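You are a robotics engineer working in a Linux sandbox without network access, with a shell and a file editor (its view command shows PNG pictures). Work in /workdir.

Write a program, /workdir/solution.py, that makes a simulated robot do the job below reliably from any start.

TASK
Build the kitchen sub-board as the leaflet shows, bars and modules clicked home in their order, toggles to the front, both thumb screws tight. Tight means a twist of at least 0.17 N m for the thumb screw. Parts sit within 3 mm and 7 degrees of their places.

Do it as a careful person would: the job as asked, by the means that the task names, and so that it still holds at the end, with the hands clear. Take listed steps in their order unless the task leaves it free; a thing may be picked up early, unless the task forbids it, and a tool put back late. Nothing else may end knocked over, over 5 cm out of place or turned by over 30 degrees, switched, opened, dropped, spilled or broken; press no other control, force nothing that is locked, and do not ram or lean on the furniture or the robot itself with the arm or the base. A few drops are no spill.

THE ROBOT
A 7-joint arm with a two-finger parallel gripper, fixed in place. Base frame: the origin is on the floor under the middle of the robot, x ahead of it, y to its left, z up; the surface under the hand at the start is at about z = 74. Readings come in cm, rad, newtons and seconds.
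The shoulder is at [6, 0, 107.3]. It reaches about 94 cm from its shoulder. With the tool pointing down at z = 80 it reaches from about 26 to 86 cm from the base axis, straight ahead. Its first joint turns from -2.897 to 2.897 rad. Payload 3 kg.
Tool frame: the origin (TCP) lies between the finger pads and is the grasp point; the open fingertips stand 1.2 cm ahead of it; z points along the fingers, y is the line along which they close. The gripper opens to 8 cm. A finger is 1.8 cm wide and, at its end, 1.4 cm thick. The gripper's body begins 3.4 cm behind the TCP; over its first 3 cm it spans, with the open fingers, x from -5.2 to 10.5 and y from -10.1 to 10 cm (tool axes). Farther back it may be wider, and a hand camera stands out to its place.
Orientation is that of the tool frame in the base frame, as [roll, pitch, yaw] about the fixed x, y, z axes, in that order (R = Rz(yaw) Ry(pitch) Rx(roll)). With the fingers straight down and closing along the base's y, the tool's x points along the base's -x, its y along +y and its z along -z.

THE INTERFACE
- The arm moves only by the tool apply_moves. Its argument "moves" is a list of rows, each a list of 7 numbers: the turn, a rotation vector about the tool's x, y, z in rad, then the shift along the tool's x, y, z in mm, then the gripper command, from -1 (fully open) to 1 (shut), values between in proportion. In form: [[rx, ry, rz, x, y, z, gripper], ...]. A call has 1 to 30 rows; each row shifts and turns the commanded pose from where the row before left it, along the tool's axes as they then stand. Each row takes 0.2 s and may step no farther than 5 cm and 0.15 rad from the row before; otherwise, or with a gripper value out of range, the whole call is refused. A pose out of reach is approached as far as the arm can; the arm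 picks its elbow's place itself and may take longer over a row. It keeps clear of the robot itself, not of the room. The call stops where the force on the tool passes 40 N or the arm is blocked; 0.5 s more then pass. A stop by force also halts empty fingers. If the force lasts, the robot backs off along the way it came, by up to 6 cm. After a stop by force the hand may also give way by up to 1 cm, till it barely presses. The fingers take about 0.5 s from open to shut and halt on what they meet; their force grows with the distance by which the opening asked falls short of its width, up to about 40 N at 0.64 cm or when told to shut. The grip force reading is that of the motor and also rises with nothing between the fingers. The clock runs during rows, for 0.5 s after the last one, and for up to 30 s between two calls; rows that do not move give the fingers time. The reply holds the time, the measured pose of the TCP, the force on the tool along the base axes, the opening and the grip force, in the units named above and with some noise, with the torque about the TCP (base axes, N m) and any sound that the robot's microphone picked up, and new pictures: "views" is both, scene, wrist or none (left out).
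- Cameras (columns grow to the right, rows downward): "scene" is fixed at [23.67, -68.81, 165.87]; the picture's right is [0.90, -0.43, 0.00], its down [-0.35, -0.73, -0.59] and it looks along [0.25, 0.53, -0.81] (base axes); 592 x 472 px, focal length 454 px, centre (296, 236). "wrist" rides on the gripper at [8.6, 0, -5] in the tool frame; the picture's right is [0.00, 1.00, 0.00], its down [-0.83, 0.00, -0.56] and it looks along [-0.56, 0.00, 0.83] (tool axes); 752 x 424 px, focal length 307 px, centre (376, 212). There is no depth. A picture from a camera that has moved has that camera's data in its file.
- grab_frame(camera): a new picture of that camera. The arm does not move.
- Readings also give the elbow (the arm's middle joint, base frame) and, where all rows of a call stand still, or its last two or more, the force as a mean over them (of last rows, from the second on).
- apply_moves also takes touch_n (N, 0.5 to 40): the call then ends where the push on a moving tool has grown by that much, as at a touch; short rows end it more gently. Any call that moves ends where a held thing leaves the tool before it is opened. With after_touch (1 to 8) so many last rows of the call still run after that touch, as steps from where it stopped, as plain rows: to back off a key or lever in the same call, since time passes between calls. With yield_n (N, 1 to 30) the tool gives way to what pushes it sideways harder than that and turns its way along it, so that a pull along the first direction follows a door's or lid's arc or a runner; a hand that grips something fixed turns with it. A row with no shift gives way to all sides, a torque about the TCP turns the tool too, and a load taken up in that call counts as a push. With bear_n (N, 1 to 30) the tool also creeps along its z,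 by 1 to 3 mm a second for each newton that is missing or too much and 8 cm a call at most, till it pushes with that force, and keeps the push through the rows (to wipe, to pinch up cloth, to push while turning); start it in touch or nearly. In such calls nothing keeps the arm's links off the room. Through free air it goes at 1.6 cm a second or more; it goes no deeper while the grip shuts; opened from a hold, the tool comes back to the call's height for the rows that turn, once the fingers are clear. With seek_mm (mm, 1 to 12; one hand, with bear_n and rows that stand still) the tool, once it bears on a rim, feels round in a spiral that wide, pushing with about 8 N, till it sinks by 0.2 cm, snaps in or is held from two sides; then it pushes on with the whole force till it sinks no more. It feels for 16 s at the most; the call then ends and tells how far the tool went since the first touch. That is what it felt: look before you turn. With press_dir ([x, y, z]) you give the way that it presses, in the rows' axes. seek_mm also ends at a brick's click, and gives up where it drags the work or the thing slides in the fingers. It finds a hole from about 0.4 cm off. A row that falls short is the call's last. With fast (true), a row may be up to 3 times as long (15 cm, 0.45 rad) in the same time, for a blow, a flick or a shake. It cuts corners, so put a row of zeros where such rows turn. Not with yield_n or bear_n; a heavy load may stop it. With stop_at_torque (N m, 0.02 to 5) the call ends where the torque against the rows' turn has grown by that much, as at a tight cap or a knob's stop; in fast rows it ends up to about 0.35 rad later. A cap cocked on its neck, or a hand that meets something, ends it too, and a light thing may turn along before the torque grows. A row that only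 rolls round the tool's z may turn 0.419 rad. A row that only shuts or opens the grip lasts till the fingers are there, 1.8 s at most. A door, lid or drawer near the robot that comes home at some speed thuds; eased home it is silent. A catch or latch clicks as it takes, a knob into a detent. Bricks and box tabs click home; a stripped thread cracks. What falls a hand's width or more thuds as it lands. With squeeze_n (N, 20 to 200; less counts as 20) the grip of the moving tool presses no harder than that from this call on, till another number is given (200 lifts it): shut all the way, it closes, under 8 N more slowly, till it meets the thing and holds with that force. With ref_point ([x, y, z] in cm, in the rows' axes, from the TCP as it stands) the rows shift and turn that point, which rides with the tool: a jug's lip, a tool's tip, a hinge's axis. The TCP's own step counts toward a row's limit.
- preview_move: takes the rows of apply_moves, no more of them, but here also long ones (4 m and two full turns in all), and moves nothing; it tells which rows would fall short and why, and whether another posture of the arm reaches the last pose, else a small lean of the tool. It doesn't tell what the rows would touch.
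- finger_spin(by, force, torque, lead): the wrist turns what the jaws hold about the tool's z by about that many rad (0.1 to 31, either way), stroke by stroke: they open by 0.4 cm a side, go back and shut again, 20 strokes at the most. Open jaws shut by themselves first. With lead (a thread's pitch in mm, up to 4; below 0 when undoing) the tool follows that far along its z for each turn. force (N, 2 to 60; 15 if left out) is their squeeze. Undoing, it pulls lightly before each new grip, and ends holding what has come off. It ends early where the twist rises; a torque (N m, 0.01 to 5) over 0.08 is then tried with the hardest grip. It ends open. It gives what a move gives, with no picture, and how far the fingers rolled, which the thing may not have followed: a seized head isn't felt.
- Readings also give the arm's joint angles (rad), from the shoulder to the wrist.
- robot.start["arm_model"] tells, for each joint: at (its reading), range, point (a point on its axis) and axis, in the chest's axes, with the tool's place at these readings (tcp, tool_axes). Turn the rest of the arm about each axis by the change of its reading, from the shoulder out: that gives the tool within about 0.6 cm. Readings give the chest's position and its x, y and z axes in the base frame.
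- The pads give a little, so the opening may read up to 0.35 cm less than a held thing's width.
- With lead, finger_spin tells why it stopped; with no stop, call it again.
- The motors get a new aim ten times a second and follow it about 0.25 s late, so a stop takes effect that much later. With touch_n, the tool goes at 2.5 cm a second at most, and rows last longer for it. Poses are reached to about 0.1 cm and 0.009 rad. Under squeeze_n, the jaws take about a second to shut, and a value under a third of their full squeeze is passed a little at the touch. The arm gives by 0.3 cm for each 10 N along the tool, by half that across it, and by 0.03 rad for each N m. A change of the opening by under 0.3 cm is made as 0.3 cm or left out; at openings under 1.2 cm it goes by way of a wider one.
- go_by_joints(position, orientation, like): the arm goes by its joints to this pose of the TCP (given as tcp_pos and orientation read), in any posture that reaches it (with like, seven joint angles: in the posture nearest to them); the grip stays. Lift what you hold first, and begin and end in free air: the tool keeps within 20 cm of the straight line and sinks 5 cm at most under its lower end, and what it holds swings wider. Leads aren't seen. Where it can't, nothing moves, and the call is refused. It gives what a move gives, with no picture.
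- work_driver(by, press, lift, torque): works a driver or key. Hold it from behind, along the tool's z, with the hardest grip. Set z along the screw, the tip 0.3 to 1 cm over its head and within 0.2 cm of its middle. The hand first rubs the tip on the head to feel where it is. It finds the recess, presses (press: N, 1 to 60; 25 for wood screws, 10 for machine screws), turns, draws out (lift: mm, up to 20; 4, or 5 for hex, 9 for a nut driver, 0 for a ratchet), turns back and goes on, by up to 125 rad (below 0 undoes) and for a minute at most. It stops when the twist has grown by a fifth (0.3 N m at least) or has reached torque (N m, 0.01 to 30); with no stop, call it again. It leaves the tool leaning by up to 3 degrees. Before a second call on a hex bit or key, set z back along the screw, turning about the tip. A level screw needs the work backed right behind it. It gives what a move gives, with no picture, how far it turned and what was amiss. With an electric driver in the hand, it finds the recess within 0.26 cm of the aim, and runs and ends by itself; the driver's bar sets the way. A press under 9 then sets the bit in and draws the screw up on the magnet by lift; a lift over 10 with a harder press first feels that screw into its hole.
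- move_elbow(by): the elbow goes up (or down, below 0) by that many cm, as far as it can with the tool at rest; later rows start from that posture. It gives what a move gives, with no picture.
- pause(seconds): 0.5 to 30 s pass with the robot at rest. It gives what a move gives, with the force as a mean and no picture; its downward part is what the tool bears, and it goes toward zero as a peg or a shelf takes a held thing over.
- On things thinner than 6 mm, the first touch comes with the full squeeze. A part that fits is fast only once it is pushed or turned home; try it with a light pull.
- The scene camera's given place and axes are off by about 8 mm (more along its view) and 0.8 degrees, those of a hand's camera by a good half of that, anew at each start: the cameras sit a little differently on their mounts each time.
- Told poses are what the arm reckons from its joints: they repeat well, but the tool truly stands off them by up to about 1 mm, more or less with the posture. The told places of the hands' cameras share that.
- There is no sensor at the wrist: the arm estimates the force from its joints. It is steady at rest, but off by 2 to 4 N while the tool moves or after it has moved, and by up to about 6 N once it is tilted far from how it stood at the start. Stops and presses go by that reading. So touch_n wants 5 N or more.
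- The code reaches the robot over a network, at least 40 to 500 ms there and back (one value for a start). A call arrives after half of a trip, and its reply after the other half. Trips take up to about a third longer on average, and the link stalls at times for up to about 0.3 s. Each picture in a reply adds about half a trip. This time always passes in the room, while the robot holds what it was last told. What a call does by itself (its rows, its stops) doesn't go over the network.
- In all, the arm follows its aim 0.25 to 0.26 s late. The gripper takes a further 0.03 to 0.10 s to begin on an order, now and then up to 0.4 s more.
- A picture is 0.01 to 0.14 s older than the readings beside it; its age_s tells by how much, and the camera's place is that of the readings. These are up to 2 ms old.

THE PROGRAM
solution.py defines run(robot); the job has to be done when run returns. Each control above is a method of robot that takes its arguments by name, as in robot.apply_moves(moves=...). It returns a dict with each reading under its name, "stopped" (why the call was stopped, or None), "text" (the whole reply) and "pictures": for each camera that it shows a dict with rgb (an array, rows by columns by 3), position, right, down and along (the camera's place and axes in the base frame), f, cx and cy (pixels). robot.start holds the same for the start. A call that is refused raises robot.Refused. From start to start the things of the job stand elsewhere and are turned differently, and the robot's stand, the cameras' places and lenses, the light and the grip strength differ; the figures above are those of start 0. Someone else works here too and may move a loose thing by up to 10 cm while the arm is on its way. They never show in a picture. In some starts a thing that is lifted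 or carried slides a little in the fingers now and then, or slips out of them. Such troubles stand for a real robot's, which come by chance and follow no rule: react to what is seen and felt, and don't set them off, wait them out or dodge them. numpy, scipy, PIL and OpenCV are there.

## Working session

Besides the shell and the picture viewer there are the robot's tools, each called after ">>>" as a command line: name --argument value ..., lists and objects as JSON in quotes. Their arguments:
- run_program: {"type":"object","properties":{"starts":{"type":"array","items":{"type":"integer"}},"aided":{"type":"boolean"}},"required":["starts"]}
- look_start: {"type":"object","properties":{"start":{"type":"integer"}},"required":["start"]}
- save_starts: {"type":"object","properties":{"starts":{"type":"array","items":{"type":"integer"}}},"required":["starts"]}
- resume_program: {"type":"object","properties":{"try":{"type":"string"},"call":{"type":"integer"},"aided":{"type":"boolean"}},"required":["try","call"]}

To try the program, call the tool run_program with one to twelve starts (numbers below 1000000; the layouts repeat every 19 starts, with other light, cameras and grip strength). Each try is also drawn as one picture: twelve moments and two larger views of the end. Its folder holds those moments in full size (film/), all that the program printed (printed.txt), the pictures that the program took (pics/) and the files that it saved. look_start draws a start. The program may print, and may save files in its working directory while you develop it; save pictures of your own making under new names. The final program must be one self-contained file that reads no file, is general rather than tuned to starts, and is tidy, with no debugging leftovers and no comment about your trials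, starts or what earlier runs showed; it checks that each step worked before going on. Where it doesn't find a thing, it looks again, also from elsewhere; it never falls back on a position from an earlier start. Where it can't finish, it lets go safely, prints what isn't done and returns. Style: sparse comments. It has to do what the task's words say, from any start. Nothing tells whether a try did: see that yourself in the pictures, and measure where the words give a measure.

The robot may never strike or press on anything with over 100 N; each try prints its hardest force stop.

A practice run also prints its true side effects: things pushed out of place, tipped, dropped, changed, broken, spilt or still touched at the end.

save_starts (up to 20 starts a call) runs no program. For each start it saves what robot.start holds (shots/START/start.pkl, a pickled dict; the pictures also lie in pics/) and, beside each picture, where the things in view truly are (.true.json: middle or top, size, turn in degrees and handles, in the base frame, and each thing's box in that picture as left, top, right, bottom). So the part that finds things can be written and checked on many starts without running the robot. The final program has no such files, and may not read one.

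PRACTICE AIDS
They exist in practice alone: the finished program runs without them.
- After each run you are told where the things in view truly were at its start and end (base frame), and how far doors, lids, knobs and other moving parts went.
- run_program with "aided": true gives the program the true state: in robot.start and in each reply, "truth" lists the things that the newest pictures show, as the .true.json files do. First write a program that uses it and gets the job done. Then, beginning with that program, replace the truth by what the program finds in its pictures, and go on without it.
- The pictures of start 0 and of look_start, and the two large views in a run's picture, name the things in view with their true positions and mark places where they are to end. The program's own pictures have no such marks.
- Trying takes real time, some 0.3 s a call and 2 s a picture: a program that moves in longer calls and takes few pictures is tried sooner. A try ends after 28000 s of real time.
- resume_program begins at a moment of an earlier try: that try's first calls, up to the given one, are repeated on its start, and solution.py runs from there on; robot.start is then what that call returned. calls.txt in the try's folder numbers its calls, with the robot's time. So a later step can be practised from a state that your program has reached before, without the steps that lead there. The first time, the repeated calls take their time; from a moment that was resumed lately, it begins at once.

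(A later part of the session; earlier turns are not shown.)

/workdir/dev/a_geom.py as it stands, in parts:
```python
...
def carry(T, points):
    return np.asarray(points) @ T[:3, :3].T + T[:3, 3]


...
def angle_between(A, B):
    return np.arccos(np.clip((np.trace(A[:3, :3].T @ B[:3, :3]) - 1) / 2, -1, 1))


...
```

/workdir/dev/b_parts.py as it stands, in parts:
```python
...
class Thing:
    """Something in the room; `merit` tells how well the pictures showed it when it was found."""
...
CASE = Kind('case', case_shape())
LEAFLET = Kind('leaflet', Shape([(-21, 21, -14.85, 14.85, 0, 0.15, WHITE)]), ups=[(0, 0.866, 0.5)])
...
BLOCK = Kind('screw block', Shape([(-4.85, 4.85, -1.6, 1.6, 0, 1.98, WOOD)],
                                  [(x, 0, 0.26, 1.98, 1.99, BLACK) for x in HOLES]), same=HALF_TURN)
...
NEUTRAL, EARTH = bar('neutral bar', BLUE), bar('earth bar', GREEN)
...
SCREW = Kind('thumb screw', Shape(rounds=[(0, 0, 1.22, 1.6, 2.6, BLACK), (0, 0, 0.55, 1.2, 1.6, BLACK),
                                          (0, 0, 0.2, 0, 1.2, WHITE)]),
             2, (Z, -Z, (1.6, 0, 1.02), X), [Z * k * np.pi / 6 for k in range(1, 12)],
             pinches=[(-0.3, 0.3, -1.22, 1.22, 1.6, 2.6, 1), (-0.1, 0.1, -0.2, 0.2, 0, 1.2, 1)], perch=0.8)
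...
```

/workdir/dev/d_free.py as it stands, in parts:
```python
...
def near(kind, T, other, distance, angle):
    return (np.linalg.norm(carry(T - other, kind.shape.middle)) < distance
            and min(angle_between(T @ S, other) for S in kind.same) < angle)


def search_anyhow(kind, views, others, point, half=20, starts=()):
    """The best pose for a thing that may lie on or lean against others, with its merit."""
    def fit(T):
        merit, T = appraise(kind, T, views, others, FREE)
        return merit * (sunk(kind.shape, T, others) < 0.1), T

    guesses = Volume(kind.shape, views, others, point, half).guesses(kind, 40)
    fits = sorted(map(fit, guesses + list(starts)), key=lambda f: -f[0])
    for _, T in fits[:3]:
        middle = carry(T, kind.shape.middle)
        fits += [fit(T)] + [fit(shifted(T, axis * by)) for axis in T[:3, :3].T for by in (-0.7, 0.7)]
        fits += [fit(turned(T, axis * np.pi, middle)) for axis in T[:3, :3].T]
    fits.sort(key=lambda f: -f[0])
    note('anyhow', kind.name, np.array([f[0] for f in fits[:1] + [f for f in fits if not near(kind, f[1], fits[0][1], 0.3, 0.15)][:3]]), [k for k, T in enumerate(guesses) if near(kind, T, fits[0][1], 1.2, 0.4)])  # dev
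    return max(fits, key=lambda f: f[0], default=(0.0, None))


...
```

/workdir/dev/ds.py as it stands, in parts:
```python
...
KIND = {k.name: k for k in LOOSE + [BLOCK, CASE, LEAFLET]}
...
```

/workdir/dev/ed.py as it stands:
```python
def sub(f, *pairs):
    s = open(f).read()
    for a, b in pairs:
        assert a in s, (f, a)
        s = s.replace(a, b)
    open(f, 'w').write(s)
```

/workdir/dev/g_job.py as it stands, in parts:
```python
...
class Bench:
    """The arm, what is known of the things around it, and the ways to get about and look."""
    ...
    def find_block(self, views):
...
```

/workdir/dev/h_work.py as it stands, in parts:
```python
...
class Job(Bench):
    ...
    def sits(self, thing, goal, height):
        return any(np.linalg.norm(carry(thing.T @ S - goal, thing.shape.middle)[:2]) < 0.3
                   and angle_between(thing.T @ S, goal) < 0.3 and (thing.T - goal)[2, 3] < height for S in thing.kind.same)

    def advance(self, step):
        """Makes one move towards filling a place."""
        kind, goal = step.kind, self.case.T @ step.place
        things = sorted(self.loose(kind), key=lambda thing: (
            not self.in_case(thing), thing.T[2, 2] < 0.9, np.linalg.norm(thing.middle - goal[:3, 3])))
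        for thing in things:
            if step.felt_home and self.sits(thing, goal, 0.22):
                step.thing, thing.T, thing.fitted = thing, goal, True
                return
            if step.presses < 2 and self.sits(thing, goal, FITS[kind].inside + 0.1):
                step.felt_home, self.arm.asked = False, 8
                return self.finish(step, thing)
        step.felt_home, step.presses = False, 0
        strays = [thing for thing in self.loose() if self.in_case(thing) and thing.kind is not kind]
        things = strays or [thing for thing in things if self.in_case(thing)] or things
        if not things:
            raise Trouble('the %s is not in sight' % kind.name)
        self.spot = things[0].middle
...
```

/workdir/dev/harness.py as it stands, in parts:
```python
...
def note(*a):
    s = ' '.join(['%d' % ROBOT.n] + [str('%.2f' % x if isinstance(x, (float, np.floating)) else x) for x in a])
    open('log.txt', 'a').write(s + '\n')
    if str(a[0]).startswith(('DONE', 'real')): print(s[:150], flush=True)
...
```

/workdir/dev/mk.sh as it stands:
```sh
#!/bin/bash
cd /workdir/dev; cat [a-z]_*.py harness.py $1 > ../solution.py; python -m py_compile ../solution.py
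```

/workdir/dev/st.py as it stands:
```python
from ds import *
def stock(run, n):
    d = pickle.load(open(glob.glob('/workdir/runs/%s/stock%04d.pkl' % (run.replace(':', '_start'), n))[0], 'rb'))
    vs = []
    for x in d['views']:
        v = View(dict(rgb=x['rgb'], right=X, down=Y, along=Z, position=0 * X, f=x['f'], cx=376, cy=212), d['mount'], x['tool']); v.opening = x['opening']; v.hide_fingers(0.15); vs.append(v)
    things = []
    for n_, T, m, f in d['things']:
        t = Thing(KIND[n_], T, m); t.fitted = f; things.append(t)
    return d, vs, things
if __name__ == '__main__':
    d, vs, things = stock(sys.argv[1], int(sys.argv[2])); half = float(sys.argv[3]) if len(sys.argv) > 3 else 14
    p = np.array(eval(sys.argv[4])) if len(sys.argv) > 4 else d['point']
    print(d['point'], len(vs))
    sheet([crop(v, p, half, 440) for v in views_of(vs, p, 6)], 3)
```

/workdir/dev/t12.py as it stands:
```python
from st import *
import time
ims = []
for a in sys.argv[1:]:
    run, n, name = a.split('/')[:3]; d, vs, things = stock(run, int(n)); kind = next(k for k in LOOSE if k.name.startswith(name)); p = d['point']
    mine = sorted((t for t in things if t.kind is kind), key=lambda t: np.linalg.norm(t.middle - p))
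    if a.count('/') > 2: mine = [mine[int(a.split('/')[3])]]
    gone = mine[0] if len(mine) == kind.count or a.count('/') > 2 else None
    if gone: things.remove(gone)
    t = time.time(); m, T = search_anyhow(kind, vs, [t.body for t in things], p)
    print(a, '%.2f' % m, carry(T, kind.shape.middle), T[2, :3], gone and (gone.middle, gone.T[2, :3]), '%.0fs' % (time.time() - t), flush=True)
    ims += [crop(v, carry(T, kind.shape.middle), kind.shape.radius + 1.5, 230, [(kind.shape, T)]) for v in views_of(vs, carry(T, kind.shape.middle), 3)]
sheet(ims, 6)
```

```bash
                troubled = True
                step.moves += 1
                if step.moves > 24:
                    raise
            if step.moves > 24 and not step.done:
                raise Trouble('the %s could not be brought to its place' % step.kind.name)
E
python - <<'E'
from ed import sub
sub('g_job.py', ('''    def move_case(self, T):
        change = T @ inv(self.case.T)
''', '''    def move_case(self, change):
'''))
sub('t9.py', ("for kind, place in leaflet_steps():", "for kind, place in ((x.kind, x.place) for x in leaflet_steps()):"),
 ("            if m: m.goal", "            if not m:\n                t0 = time.time(); dr = P.drag(thing); txt.append('DRAG %s %.0fs' % (dr and (dr[0][:3, 3] - thing.middle, dr[1]), time.time() - t0))\n                if dr: thing.T = shifted(thing.T, dr[1]); continue\n            if m: m.goal"))
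E
cat > x4.py <<'E'
def main(robot):
    job = Job(robot); job.survey(); job.build()
    job.arm.follow([job.raised(job.arm.aim, 25)])
    note('DONE t=%.0f' % job.arm.reply['time_s'])
E
cat > x5.py <<'E'
class Dropper(Job):
    """Opens the jaws now and then over the case, to practise the recovery."""
    rate, drops = 0.3, 0
    def travel(self, goal):
        path = self.way(goal) if self.held and self.move.final and self.rng.random() < self.rate and self.drops < 7 else None
        if path:
            rows = [T for a, b in zip(path, path[1:] + [goal]) for T in line(a, b, 1.5)]
            over = [k for k, T in enumerate(rows) if (np.abs(carry(inv(self.case.T) @ T @ self.hold, self.held.shape.middle)[:2]) < (14, 9)).all()]
            if over:
                k = self.rng.choice(over); arm = self.arm; self.drops += 1
                arm.follow([path[0]] + rows[:k + 1][::-3][::-1]); arm.least = 0.0; arm.asked = min(8, arm.width + 1.5)
                arm.follow([arm.aim] + rows[k + 1:k + 3] + [rows[min(k + 2, len(rows) - 1)]] * 2)
                raise Trouble('DROPPED %s' % self.held.kind.name)
        super().travel(goal)
def main(robot):
    job = Dropper(robot); job.rng = np.random.default_rng(int(robot.start['pictures']['wrist']['rgb'].sum())); job.survey(); job.build()
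    job.arm.follow([job.raised(job.arm.aim, 25)])
    note('DONE t=%.0f' % job.arm.reply['time_s'])
E
python t9.py 12 3; cat t6.py
```

```text
12 nebar: y>x 2.4 30/60, x>z 1.4 60/30 | suier: x>x 2.5 15/15, x>z 1.8 45/45 | sudge: x>z 4.5 30/60 | 32ker: z>z 1.7 30/30 | 16ker: z>z 1.7 15/15 | 16ker: z>z 1.7 30/30 | blule: z>z 1.7 15/15 | cover: DRAG (array([-3.6 , -0.02,  1.94]), array([-3.,  0.,  0.])) 11s | threw: x~>x~ 2.4R 17/17, x~>F 2.4 43/15 35s
3 eabar: y>x 2.4 30/60, x>z 1.4 60/30 | satch: x>z 4.5 30/60 | suier: x>x 2.5 0/0, x>z 1.8 45/45 | sudge: x>x 4.5 0/0, x>z 4.5 30/60 | blule: x>x 6.6R 34/34, x>z 4.5 45/45 6s
from ds import *
import time
for s in map(int, sys.argv[1:]):
    d = survey(s); vs = d['views']; T = d['case']; t = time.time()
    L = pickle.load(open('cal/L%d.pkl' % s, 'rb'))
    pl = Plan(vs, T @ pose((-5, 3, 0)), (70, 36), 0.2)
    scene = [(CASE.shape, T), (LEAFLET.shape, L)]
    off = ~ndimage.binary_dilation(pl.table(), iterations=8); out = []; res = []
    for kind in LOOSE:
        f = search(kind, pl, scene, kind.count, off); txt = []
        for k, (merit, P) in enumerate(f):
            m = carry(P, kind.shape.middle); up = P[2, :3]
            err = min([np.linalg.norm(m - t['centre']) for t in d['truth'] if NAMES.get(t['name']) is kind] + [99])
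            if k < kind.count:
                P, vote = facing(kind, P, vs, scene) if kind.alike is not None else (P, 999); txt += ['v%.1f' % vote] if vote < 99 else []
                txt += ['Y%.0f' % np.degrees(wrap(heading(P[:, 0]) - np.radians(t['yaw']))) for t in d['truth'] if NAMES[t['name']] is kind and kind is BLANK and up[2] > 0.9][:1]
                scene.append((kind.shape, P)); res.append((kind.name, P))
                txt.append('%.2f' % merit + ('' if up[2] > 0.9 else ('-' if up.sum() < 0 else '') + 'xyz'[np.abs(up).argmax()]) + ('!%.1f' % err if 0.35 < err < 99 else '') + ('@%.1f' % (m[2] - 75.3) if kind is SCREW else ''))
            else: txt.append('(%.2f)' % merit)
        if kind in (NEUTRAL, SCREW, GROMMET) or len(f) < kind.count or '!' in ''.join(txt): out.append(kind.name[:2] + kind.name[-2:] + ' ' + ' '.join(txt))
    B, sup = find_block([P for n, P in res if n == 'thumb screw' and P[2, 2] > 0.9 and P[2, 3] > 74.4], vs, scene); out.append('block %.2f' % sup); res += [('screw block', B)] if B is not None else []
    print(s, '; '.join(out), '%.0fs' % (time.time() - t))
    pickle.dump(res, open('cal/F%d.pkl' % s, 'wb'))
```

```bash
cd /workdir/dev; export OMP_NUM_THREADS=1 OPENBLAS_NUM_THREADS=1; python - <<'E'
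from ed import sub
sub('h_work.py', ('''        return any(np.linalg.norm(carry(thing.T @ S - goal, thing.shape.middle)[:2]) < 0.3
                   and angle_between(thing.T @ S, goal) < 0.3 and (thing.T - goal)[2, 3] < height for S in thing.kind.same)
''', '''        off = carry(thing.T - goal, thing.shape.middle)
        return np.linalg.norm(off[:2]) < 0.3 and off[2] < height and near(thing.kind, thing.T, goal, 9, 0.3)
'''), ('''        for thing in things:
            if step.felt_home and self.sits(thing, goal, 0.22):
''', '''        for thing in things:
            if step.presses and kind.alike is not None and not thing.facing_known:
                thing.T = min(thing.T, thing.T @ kind.alike, key=lambda T: angle_between(T, goal))
            if step.felt_home and self.sits(thing, goal, 0.22):
'''))
sub('d_free.py', ('''    return max(fits, key=lambda f: f[0], default=(0.0, None))
''', '''    return max(fits, key=lambda f: f[0] * (1.2 if any(near(kind, f[1], T, 0.4, 0.2) for T in starts) else 1), default=(0.0, None))
'''))
sub('t6.py', ("    B, sup = find_block([P for n, P in res if n == 'thumb screw' and P[2, 2] > 0.9 and P[2, 3] > 74.4], vs, scene); out.append('block %.2f' % sup); res += [('screw block', B)] if B is not None else []\n",
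 "    b = Bench.__new__(Bench); b.things = [Thing(CASE, T), Thing(LEAFLET, L)] + [Thing(KIND[n], P) for n, P in res]; b.find_block(vs); res += [(x.kind.name, x.T) for x in b.things if x.kind is BLOCK]\n"), ("NEUTRAL, SCREW", "NEUTRAL, EARTH, SCREW"))
E
(python t6.py 18 3 1 2 5 6 8 > /tmp/a.txt 2>&1 &  python t6.py 10 11 12 14 15 > /tmp/b.txt 2>&1; wait); cat /tmp/a.txt /tmp/b.txt | cut -c1-150; ./mk.sh x5.py
```

```text
anyhow screw block [0.67 0.58 0.58 0.56] []
add screw block 0.6706277514421285 [ 8.35 45.31 75.16] [ 0.03 -0.01 -1.  ]
18 near 0.36; eaar 0.45; gret 0.45 0.43 0.41 0.34; thew 0.57@0.1 0.47-z@0.1 48s
add screw block 0.5625889998934455 [ 5.78 48.12 74.99] [-0.  0.  1.]
3 near 0.33; eaar 0.51y; gret 0.41 0.40 0.37 0.36; thew 0.48@0.8 0.47@0.8 49s
add screw block 0.5696741858042029 [ 4.82 52.29 75.  ] [-0. -0.  1.]
1 near 0.40; eaar 0.63; gret 0.69 0.60 0.59 0.55; thew 0.64@0.8 0.61@0.9 36s
add screw block 0.668513826662086 [14.67 50.19 74.99] [-0. -0.  1.]
2 near 0.35; eaar 0.51; gret 0.58 0.49 0.45 0.44; thew 0.61@0.7 0.58@0.7 43s
add screw block 0.5169525462772069 [-3.45 56.19 74.99] [-0. -0.  1.]
5 near 0.36; eaar 0.48; gret 0.56 0.50 0.44 0.40; thew 0.55@0.9 0.50@0.9 42s
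add screw block 0.5747504347483494 [ 8.37 49.91 74.99] [ 0. -0.  1.]
6 near 0.38; eaar 0.53; gret 0.54 0.53 0.45 0.39; thew 0.57@0.8 0.57@0.8 35s
add screw block 0.592284190651227 [ 5.05 45.89 75.  ] [ 0. -0.  1.]
8 near 0.53y; eaar 0.52; gret 0.63 0.53 0.51 0.45; thew 0.59@-0.0 0.49@0.8 35s
add screw block 0.5110179273409705 [ 8.57 48.91 74.99] [-0.  0.  1.]
10 near 0.36; eaar 0.49; gret 0.48 0.46 0.41 0.31; thew 0.51@0.8 0.51@0.8 39s
add screw block 0.6358327597301372 [ 6.52 57.25 74.99] [ 0. -0.  1.]
11 near 0.45; eaar 0.52; gret 0.58 0.58 0.56 0.53; thew 0.64@0.8 0.61@0.8 38s
add screw block 0.6901686634869652 [28.39 60.62 75.  ] [-0. -0.  1.]
12 near 0.62y; eaar 0.49; gret 0.54 0.40 0.39 0.36; thew 0.47@0.9 0.51x@-0.3 47s
add screw block 0.5991946239998274 [42.11 43.27 74.99] [ 0. -0.  1.]
14 near 0.45; eaar 0.58; gret 0.56 0.55 0.54 0.51; thew 0.65@0.9 0.61@0.9 35s
add screw block 0.7071862008337311 [15.75 48.68 75.  ] [-0. -0.  1.]
15 near 0.43; eaar 0.58; gret 0.68 0.63 0.58 0.54; thew 0.62-z@-0.1 0.61@0.7 32s
```

>>> run_program --starts '[21,23,24,25,26,27,28,29]'

```text
start 21: the program ran to its end; ended at 1180 s after 480 calls; force stops 0; side effects: none; picture: runs/024_start21/film.png
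truly, at the start (base frame, cm): cable grommet middle [70.4, 12.6, 75.2], turned -171.0 degrees; cable grommet middle [75.1, 0.0, 75.2], turned 165.0 degrees; cable grommet middle [33.8, 33.5, 75.2], turned 17.0 degrees; cable grommet middle [63.3, 48.0, 75.2], turned -13.0 degrees; board cover middle [82.4, 28.1, 75.9], turned 45.0 degrees; ten amp breaker middle [41.1, 59.9, 77.7], turned -44.0 degrees; twenty amp breaker middle [36.4, 62.4, 77.7], turned -46.0 degrees; sixteen amp breaker middle [34.2, 66.2, 77.7], turned -56.0 degrees; thirty-two amp breaker middle [32.7, 72.8, 77.7], turned -26.0 degrees; blank module middle [26.5, 77.1, 77.3], turned -45.0 degrees; sixteen amp breaker middle [20.2, 76.3, 77.7], turned -37.0 degrees; twenty amp breaker middle [32.9, 52.2, 77.7], turned -37.0 degrees; main switch module middle [21.0, 57.0, 77.7], turned -45.0 degrees; safety switch module middle [18.1, 64.8, 77.7], turned -64.0 degrees; surge arrester carrier middle [8.7, 74.9, 74.9], turned 99.0 degrees; surge cartridge middle [25.9, 45.3, 74.9], turned -165.0 degrees
truly, at the end (base frame, cm): cable grommet middle [67.3, 10.1, 74.5], turned -75.0 degrees; cable grommet middle [46.6, 31.7, 76.9], turned -45.0 degrees; cable grommet middle [38.8, 39.5, 76.9], turned -45.0 degrees; cable grommet middle [60.3, 16.8, 74.5], turned 135.0 degrees; board cover middle [82.4, 28.1, 75.9], turned 45.0 degrees; ten amp breaker middle [41.1, 59.9, 77.7], turned -44.0 degrees; twenty amp breaker middle [36.4, 62.4, 77.7], turned -46.0 degrees; sixteen amp breaker middle [34.2, 66.2, 77.7], turned -56.0 degrees; thirty-two amp breaker middle [32.7, 72.8, 77.7], turned -26.0 degrees; blank module middle [26.5, 77.1, 77.3], turned -45.0 degrees; sixteen amp breaker middle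 [20.2, 76.3, 77.7], turned -37.0 degrees; twenty amp breaker middle [32.9, 52.2, 77.7], turned -37.0 degrees; main switch module middle [21.0, 57.0, 77.7], turned -45.0 degrees; safety switch module middle [18.1, 64.8, 77.7], turned -64.0 degrees; surge arrester carrier middle [8.7, 74.9, 74.9], turned 99.0 degrees; surge cartridge middle [25.9, 45.3, 74.9], turned -165.0 degrees
n.py", line 2289, in travel
    super().travel(goal)
    ~~~~~~~~~~~~~~^^^^^^
  File "solution.py", line 1665, in travel
    raise Trouble('the arm fell short')
<run_path>.Trouble: the arm fell short

480 real 1202s

start 23: the simulator could not run this start; take another

start 24: the simulator could not run this start; take another

start 25: the simulator could not run this start; take another

start 26: the simulator could not run this start; take another

start 27: the simulator could not run this start; take another

start 28: the simulator could not run this start; take another

start 29: the simulator could not run this start; take another
```

```bash
cd /workdir; ls runs | tail -9; free -m; df -h /workdir /tmp | cat; du -sh runs; for d in runs/024_*; do echo $d $(ls $d | wc -l) $(tail -n 1 $d/log.txt 2>/dev/null | cut -c1-100); done
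```

```text
023_start3
024_start21
024_start23
024_start24
024_start25
024_start26
024_start27
024_start28
024_start29
               total        used        free      shared  buff/cache   available
Mem:            3984         260        3819          13          59        3724
Swap:              0           0           0
Filesystem      Size  Used Avail Use% Mounted on
/dev/vda        252G  3.6G   78G   5% /
/dev/vda        252G  3.6G   78G   5% /
2.0G	runs
runs/024_start21 53 480 real 1202s
runs/024_start23 3
runs/024_start24 3
runs/024_start25 4 41 case 0.73 [44.88 37.84 74.04] [-0.35 0.33 -0.56] 14 5
runs/024_start26 4 41 case 0.80 [37.76 37.85 74.01] [0.03 0.03 0.93] 14 5
runs/024_start27 4 41 case 0.77 [41.34 34.34 74.02] [-0.19 -0.35 0.19] 14 5
runs/024_start28 4 41 case 0.75 [51.88 45.06 74.07] [-0.02 -0.07 1.02] 14 5
runs/024_start29 3
```

```bash
cd /workdir; cut -c1-190 runs/024_start21/log.txt | grep -v "elbow\|relook\|second\|width\|in hand\|  case\|over\|touch" | head -90
```

```text
41 pads [ 0.08  0.02 -0.12] [-0.14 -0.22  0.08  0.22 -0.02 -0.14  0.08 -0.2 ]
41 case 0.76 [48.44 41.32 73.98] [-0.46 -0.2  -0.59] 14 5
41 add screw block 0.62 [14.58 50.18 74.99] [-0. -0.  1.]
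41 found 23 [0.   0.   0.6  0.6  0.59 0.6  0.56 0.6  0.6  0.6  0.6  0.6  0.34 0.52 0.6  0.6  0.56 0.53 0.45 0.43 0.6  0.56 0.6 ]
41 == grommet final [0.   0.   1.66] 0.98 [0.02] [33.83 33.43 75.22] t=102
51 TROUBLE DROPPED grommet [38.74 39.47 86.6 ] t=127
63 anyhow grommet [0.58 0.56 0.54 0.54] [3, 17]
63 add grommet 0.58 [38.76 39.44 78.4 ] [0.53 0.03 0.85]
63 == grommet final [0.47 0.   2.3 ] 0.98 [31.77] [38.76 39.44 78.4 ] t=159
82   seek [ 1.08  0.96 20.24] F [-1.77  0.07 -1.2 ] 2: it sank and bears again, or is held from t
88   seek [-1.25 -0.41 -0.18] F [-2.4  -0.29  2.  ] 2: it sank and bears again, or is held from t
89   press [-0.94  0.42 -0.18] F [-2.33 -5.17 15.  ] 
93   after 0.65 [-0.28 -0.04 -0.54] home True
93 == grommet final [0.   0.   3.37] 0.98 [0.02] [63.33 47.92 75.21] t=254
112   seek [-1.72  0.02 11.75] F [0.07 1.34 1.5 ] 2: it sank and bears again, or is held from t
117   seek [-1.97 -0.19 11.22] F [-1.2  -0.21 -1.2 ] 2: it sank and bears again, or is held from t
122   seek [-2.15 -0.05 11.16] F [ 0.35  2.48 -0.6 ] 2: it sank and bears again, or is held from t
123 TROUBLE the grommet does not go in [46.31 31.79 82.09] t=332
129   down [-0.41 -0.31 -0.45] [-3.   1.2  0.7] True [61.99 18.4  74.  ] [0. 0. 1.]
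142 == grommet final [0.   0.   1.66] 0.98 [0.] [61.99 18.4  75.23] t=383
153 TROUBLE DROPPED grommet [47.88 30.89 86.52] t=413
164 anyhow grommet [0.65 0.65 0.64 0.64] [2, 20, 33]
164 add grommet 0.65 [56.69 33.42 76.71] [0.05 0.99 0.08]
164 == grommet aside [0.   1.11 2.3 ] 2.86 [5.74] [56.69 33.42 76.71] t=438
179   down [0.24 0.18 0.01] [-0.6  1.3  1.3] True [59.41 17.57 74.49] [0. 1. 0.]
181 == grommet final [0.   0.   1.66] 0.98 [0.02] [70.26 12.56 75.2 ] t=502
192 heard thud
192 TROUBLE DROPPED grommet [48.67 30.84 86.53] t=531
204 anyhow grommet [0.67 0.67 0.66 0.66] [2, 8, 36]
204 add grommet 0.67 [44.84 37.4  76.02] [-0.03  1.   -0.05]
204 == grommet rough [-0.07  1.11  1.17] 3.30 [0.] [44.84 37.4  76.02] t=564
218   down [-0.05  0.57 -1.96] [0.1 1.1 2.5] False [68.19 10.41 74.66] [-0.03  1.   -0.05]
231 add grommet 0.63 [67.28 10.06 74.49] [ 0.  1. -0.]
231 == grommet final [0.   0.   1.66] 0.98 [0.02] [75.19 -0.08 75.2 ] t=658
254   press [0.17 0.32 0.27] F [-1.9  -6.02 16.2 ] 
258   after 0.66 [-0.45  0.26 -0.9 ] home True
258 == grommet aside [0.   1.11 1.24] 2.47 [0.] [60.4  16.77 74.49] t=724
274   down [ 0.16  0.25 -1.25] [-1.4  0.4  0.8] True [61.99 19.63 74.49] [0. 1. 0.]
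276 == grommet aside [0.   1.11 1.24] 2.86 [0.] [61.99 18.4  74.49] t=767
296   down [ 0.12 -0.5  -0.68] [-1.2  0.2  4.8] False [61.16 17.57 74.49] [0. 1. 0.]
298 == grommet aside [0.   1.11 1.24] 2.86 [0.] [60.29 16.7  74.49] t=814
316   down [-0.56  0.31 -0.26] [-0.7  2.   1.4] True [61.16 17.57 74.49] [0. 1. 0.]
318 == grommet aside [0.   1.11 1.24] 2.86 [0.] [60.29 16.7  74.49] t=856
334   down [-0.37  0.01 -1.04] [-0.7  0.3  3.6] False [61.16 17.57 74.49] [0. 1. 0.]
336 == grommet aside [0.   1.11 1.24] 2.86 [0.] [60.29 16.7  74.49] t=894
352   down [-0.07 -0.19 -0.96] [0.2 0.5 4.6] False [61.16 17.57 74.49] [0. 1. 0.]
354 == grommet aside [0.   1.11 1.24] 2.86 [0.] [60.29 16.7  74.49] t=933
370   down [-0.32 -0.34 -1.34] [-0.7  0.3  0.9] True [61.16 17.57 74.49] [0. 1. 0.]
372 == grommet aside [0.   1.11 1.24] 2.86 [0.] [60.29 16.7  74.49] t=971
390   down [ 0.27  0.45 -0.87] [-1.7  1.8  1. ] True [61.16 17.57 74.49] [0. 1. 0.]
392 == grommet aside [0.   1.11 1.24] 2.86 [0.] [60.29 16.7  74.49] t=1012
410   down [-0.75 -0.38 -0.59] [0.1 2.2 1.6] True [61.16 17.57 74.49] [0. 1. 0.]
412 == grommet aside [0.   1.11 1.24] 2.86 [0.] [60.29 16.7  74.49] t=1053
428   down [-0.91 -0.23 -1.11] [-0.8  1.4  3.7] True [61.16 17.57 74.49] [0. 1. 0.]
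430 == grommet aside [0.   1.11 1.24] 2.86 [0.] [60.29 16.7  74.49] t=1091
446   down [ 0.04  0.22 -0.6 ] [ 0.4  0.  -0.4] True [61.16 17.57 74.49] [0. 1. 0.]
448 == grommet aside [0.   1.11 1.24] 2.86 [0.] [60.29 16.7  74.49] t=1129
450   short (array([ 0.77, -1.37, -0.02]), array([0.01, 0.01, 0.  ])) [ 0.56  0.38 -0.23  2.17  0.14  0.6  -0.55] (array([[ 0.3 ,  0.38, -0.  ,  2.16, -0.  ,  0.61, -0.49]]), array([0.88])) 
tcp_pos: [59.52, 18.07, 86.02]
orientation: [-3.132, 0.0, -2.36]
wrist_force: [-0.4, 1.5, 1.3]
moment: [-0.14, 0.05, -0.02]
finger_force: 0.1
joint angles: [0.565, 0.382, -0.234, 2.169, 0.138, 0.599, -0.548]
joints allow a turn about the tool
452   short (array([ 0.79, -1.36, -0.01]), array([0.01, 0.01, 0.  ])) [ 0.56  0.38 -0.23  2.17  0.14  0.6  -0.55] (array([[ 0.3 ,  0.38, -0.  ,  2.16, -0.  ,  0.61, -0.49]]), array([0.88])) 
tcp_pos: [59.5, 18.06, 86.01]
orientation: [-3.133, 0.0, -2.36]
wrist_force: [-0.4, 1.7, 1.3]
mean force: [-0.41, 1.74, 1.32]
moment: [-0.17, 0.04, -0.04]
finger_force: 0.0
joint angles: [0.565, 0.382, -0.234, 2.169, 0.14, 0.6, -0.55]
joints 
452 TROUBLE the arm fell short [59.5  18.06 86.01] t=1134
454   short (array([ 0.75, -1.51,  0.11]), array([0.01, 0.  , 0.  ])) [ 0.84  0.16 -0.44  2.19  0.09  0.81  1.17] (array([[0.37, 0.15, 0.  , 2.18, 0.  , 0.81, 1.2 ]]), array([0.85])) time_s:
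tcp_pos: [56.66, 21.39, 95.95]
orientation: [-3.138, 0.004, 2.304]
wrist_force: [-0.3, -0.2, 1.0]
moment: [0.08, -0.02, -0.04]
finger_force: 0.1
joint angles: [0.836, 0.164, -0.442, 2.187, 0.091, 0.81, 1.173]
joints allow a turn about the t
456   short (array([ 0.74, -1.51,  0.11]), array([0.01, 0.  , 0.  ])) [ 0.84  0.16 -0.44  2.19  0.09  0.81  1.18] (array([[0.37, 0.15, 0.  , 2.18, 0.  , 0.81, 1.2 ]]), array([0.85])) time_s:
tcp_pos: [56.67, 21.39, 95.95]
orientation: [-3.138, 0.004, 2.304]
wrist_force: [0.0, -0.4, 1.0]
mean force: [-0.01, -0.34, 1.05]
moment: [0.15, 0.05, -0.06]
finger_force: 0.0
```

```bash
cd /workdir; wc -l dev/*.py; cat dev/mk.sh
```

```text
   181 dev/a_geom.py
   178 dev/b_parts.py
    42 dev/ba0.py
   155 dev/c_view.py
    16 dev/core.py
   305 dev/d_find.py
   161 dev/d_free.py
    21 dev/ds.py
   256 dev/e_arm.py
     6 dev/ed.py
    10 dev/f1.py
     8 dev/f2.py
    23 dev/f3.py
    21 dev/f4.py
   346 dev/f_plan.py
   246 dev/g_job.py
   397 dev/h_work.py
    50 dev/harness.py
    20 dev/m1.py
    46 dev/m2.py
    36 dev/meas.py
    13 dev/o1.py
    16 dev/p1.py
    55 dev/p2.py
    27 dev/p3.py
    37 dev/p4.py
    63 dev/plib.py
    15 dev/st.py
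    15 dev/sv.py
    10 dev/sv2.py
    17 dev/t1.py
    19 dev/t10.py
    18 dev/t11.py
    13 dev/t12.py
    12 dev/t13.py
     9 dev/t2.py
    19 dev/t3.py
    10 dev/t4.py
     8 dev/t5.py
    23 dev/t6.py
    20 dev/t7.py
    30 dev/t8.py
    31 dev/t9.py
    31 dev/vw.py
     3 dev/x1.py
    13 dev/x2.py
    14 dev/x3.py
     4 dev/x4.py
    18 dev/x5.py
  3087 total
#!/bin/bash
cd /workdir/dev; cat [a-z]_*.py harness.py $1 > ../solution.py; python -m py_compile ../solution.py
```

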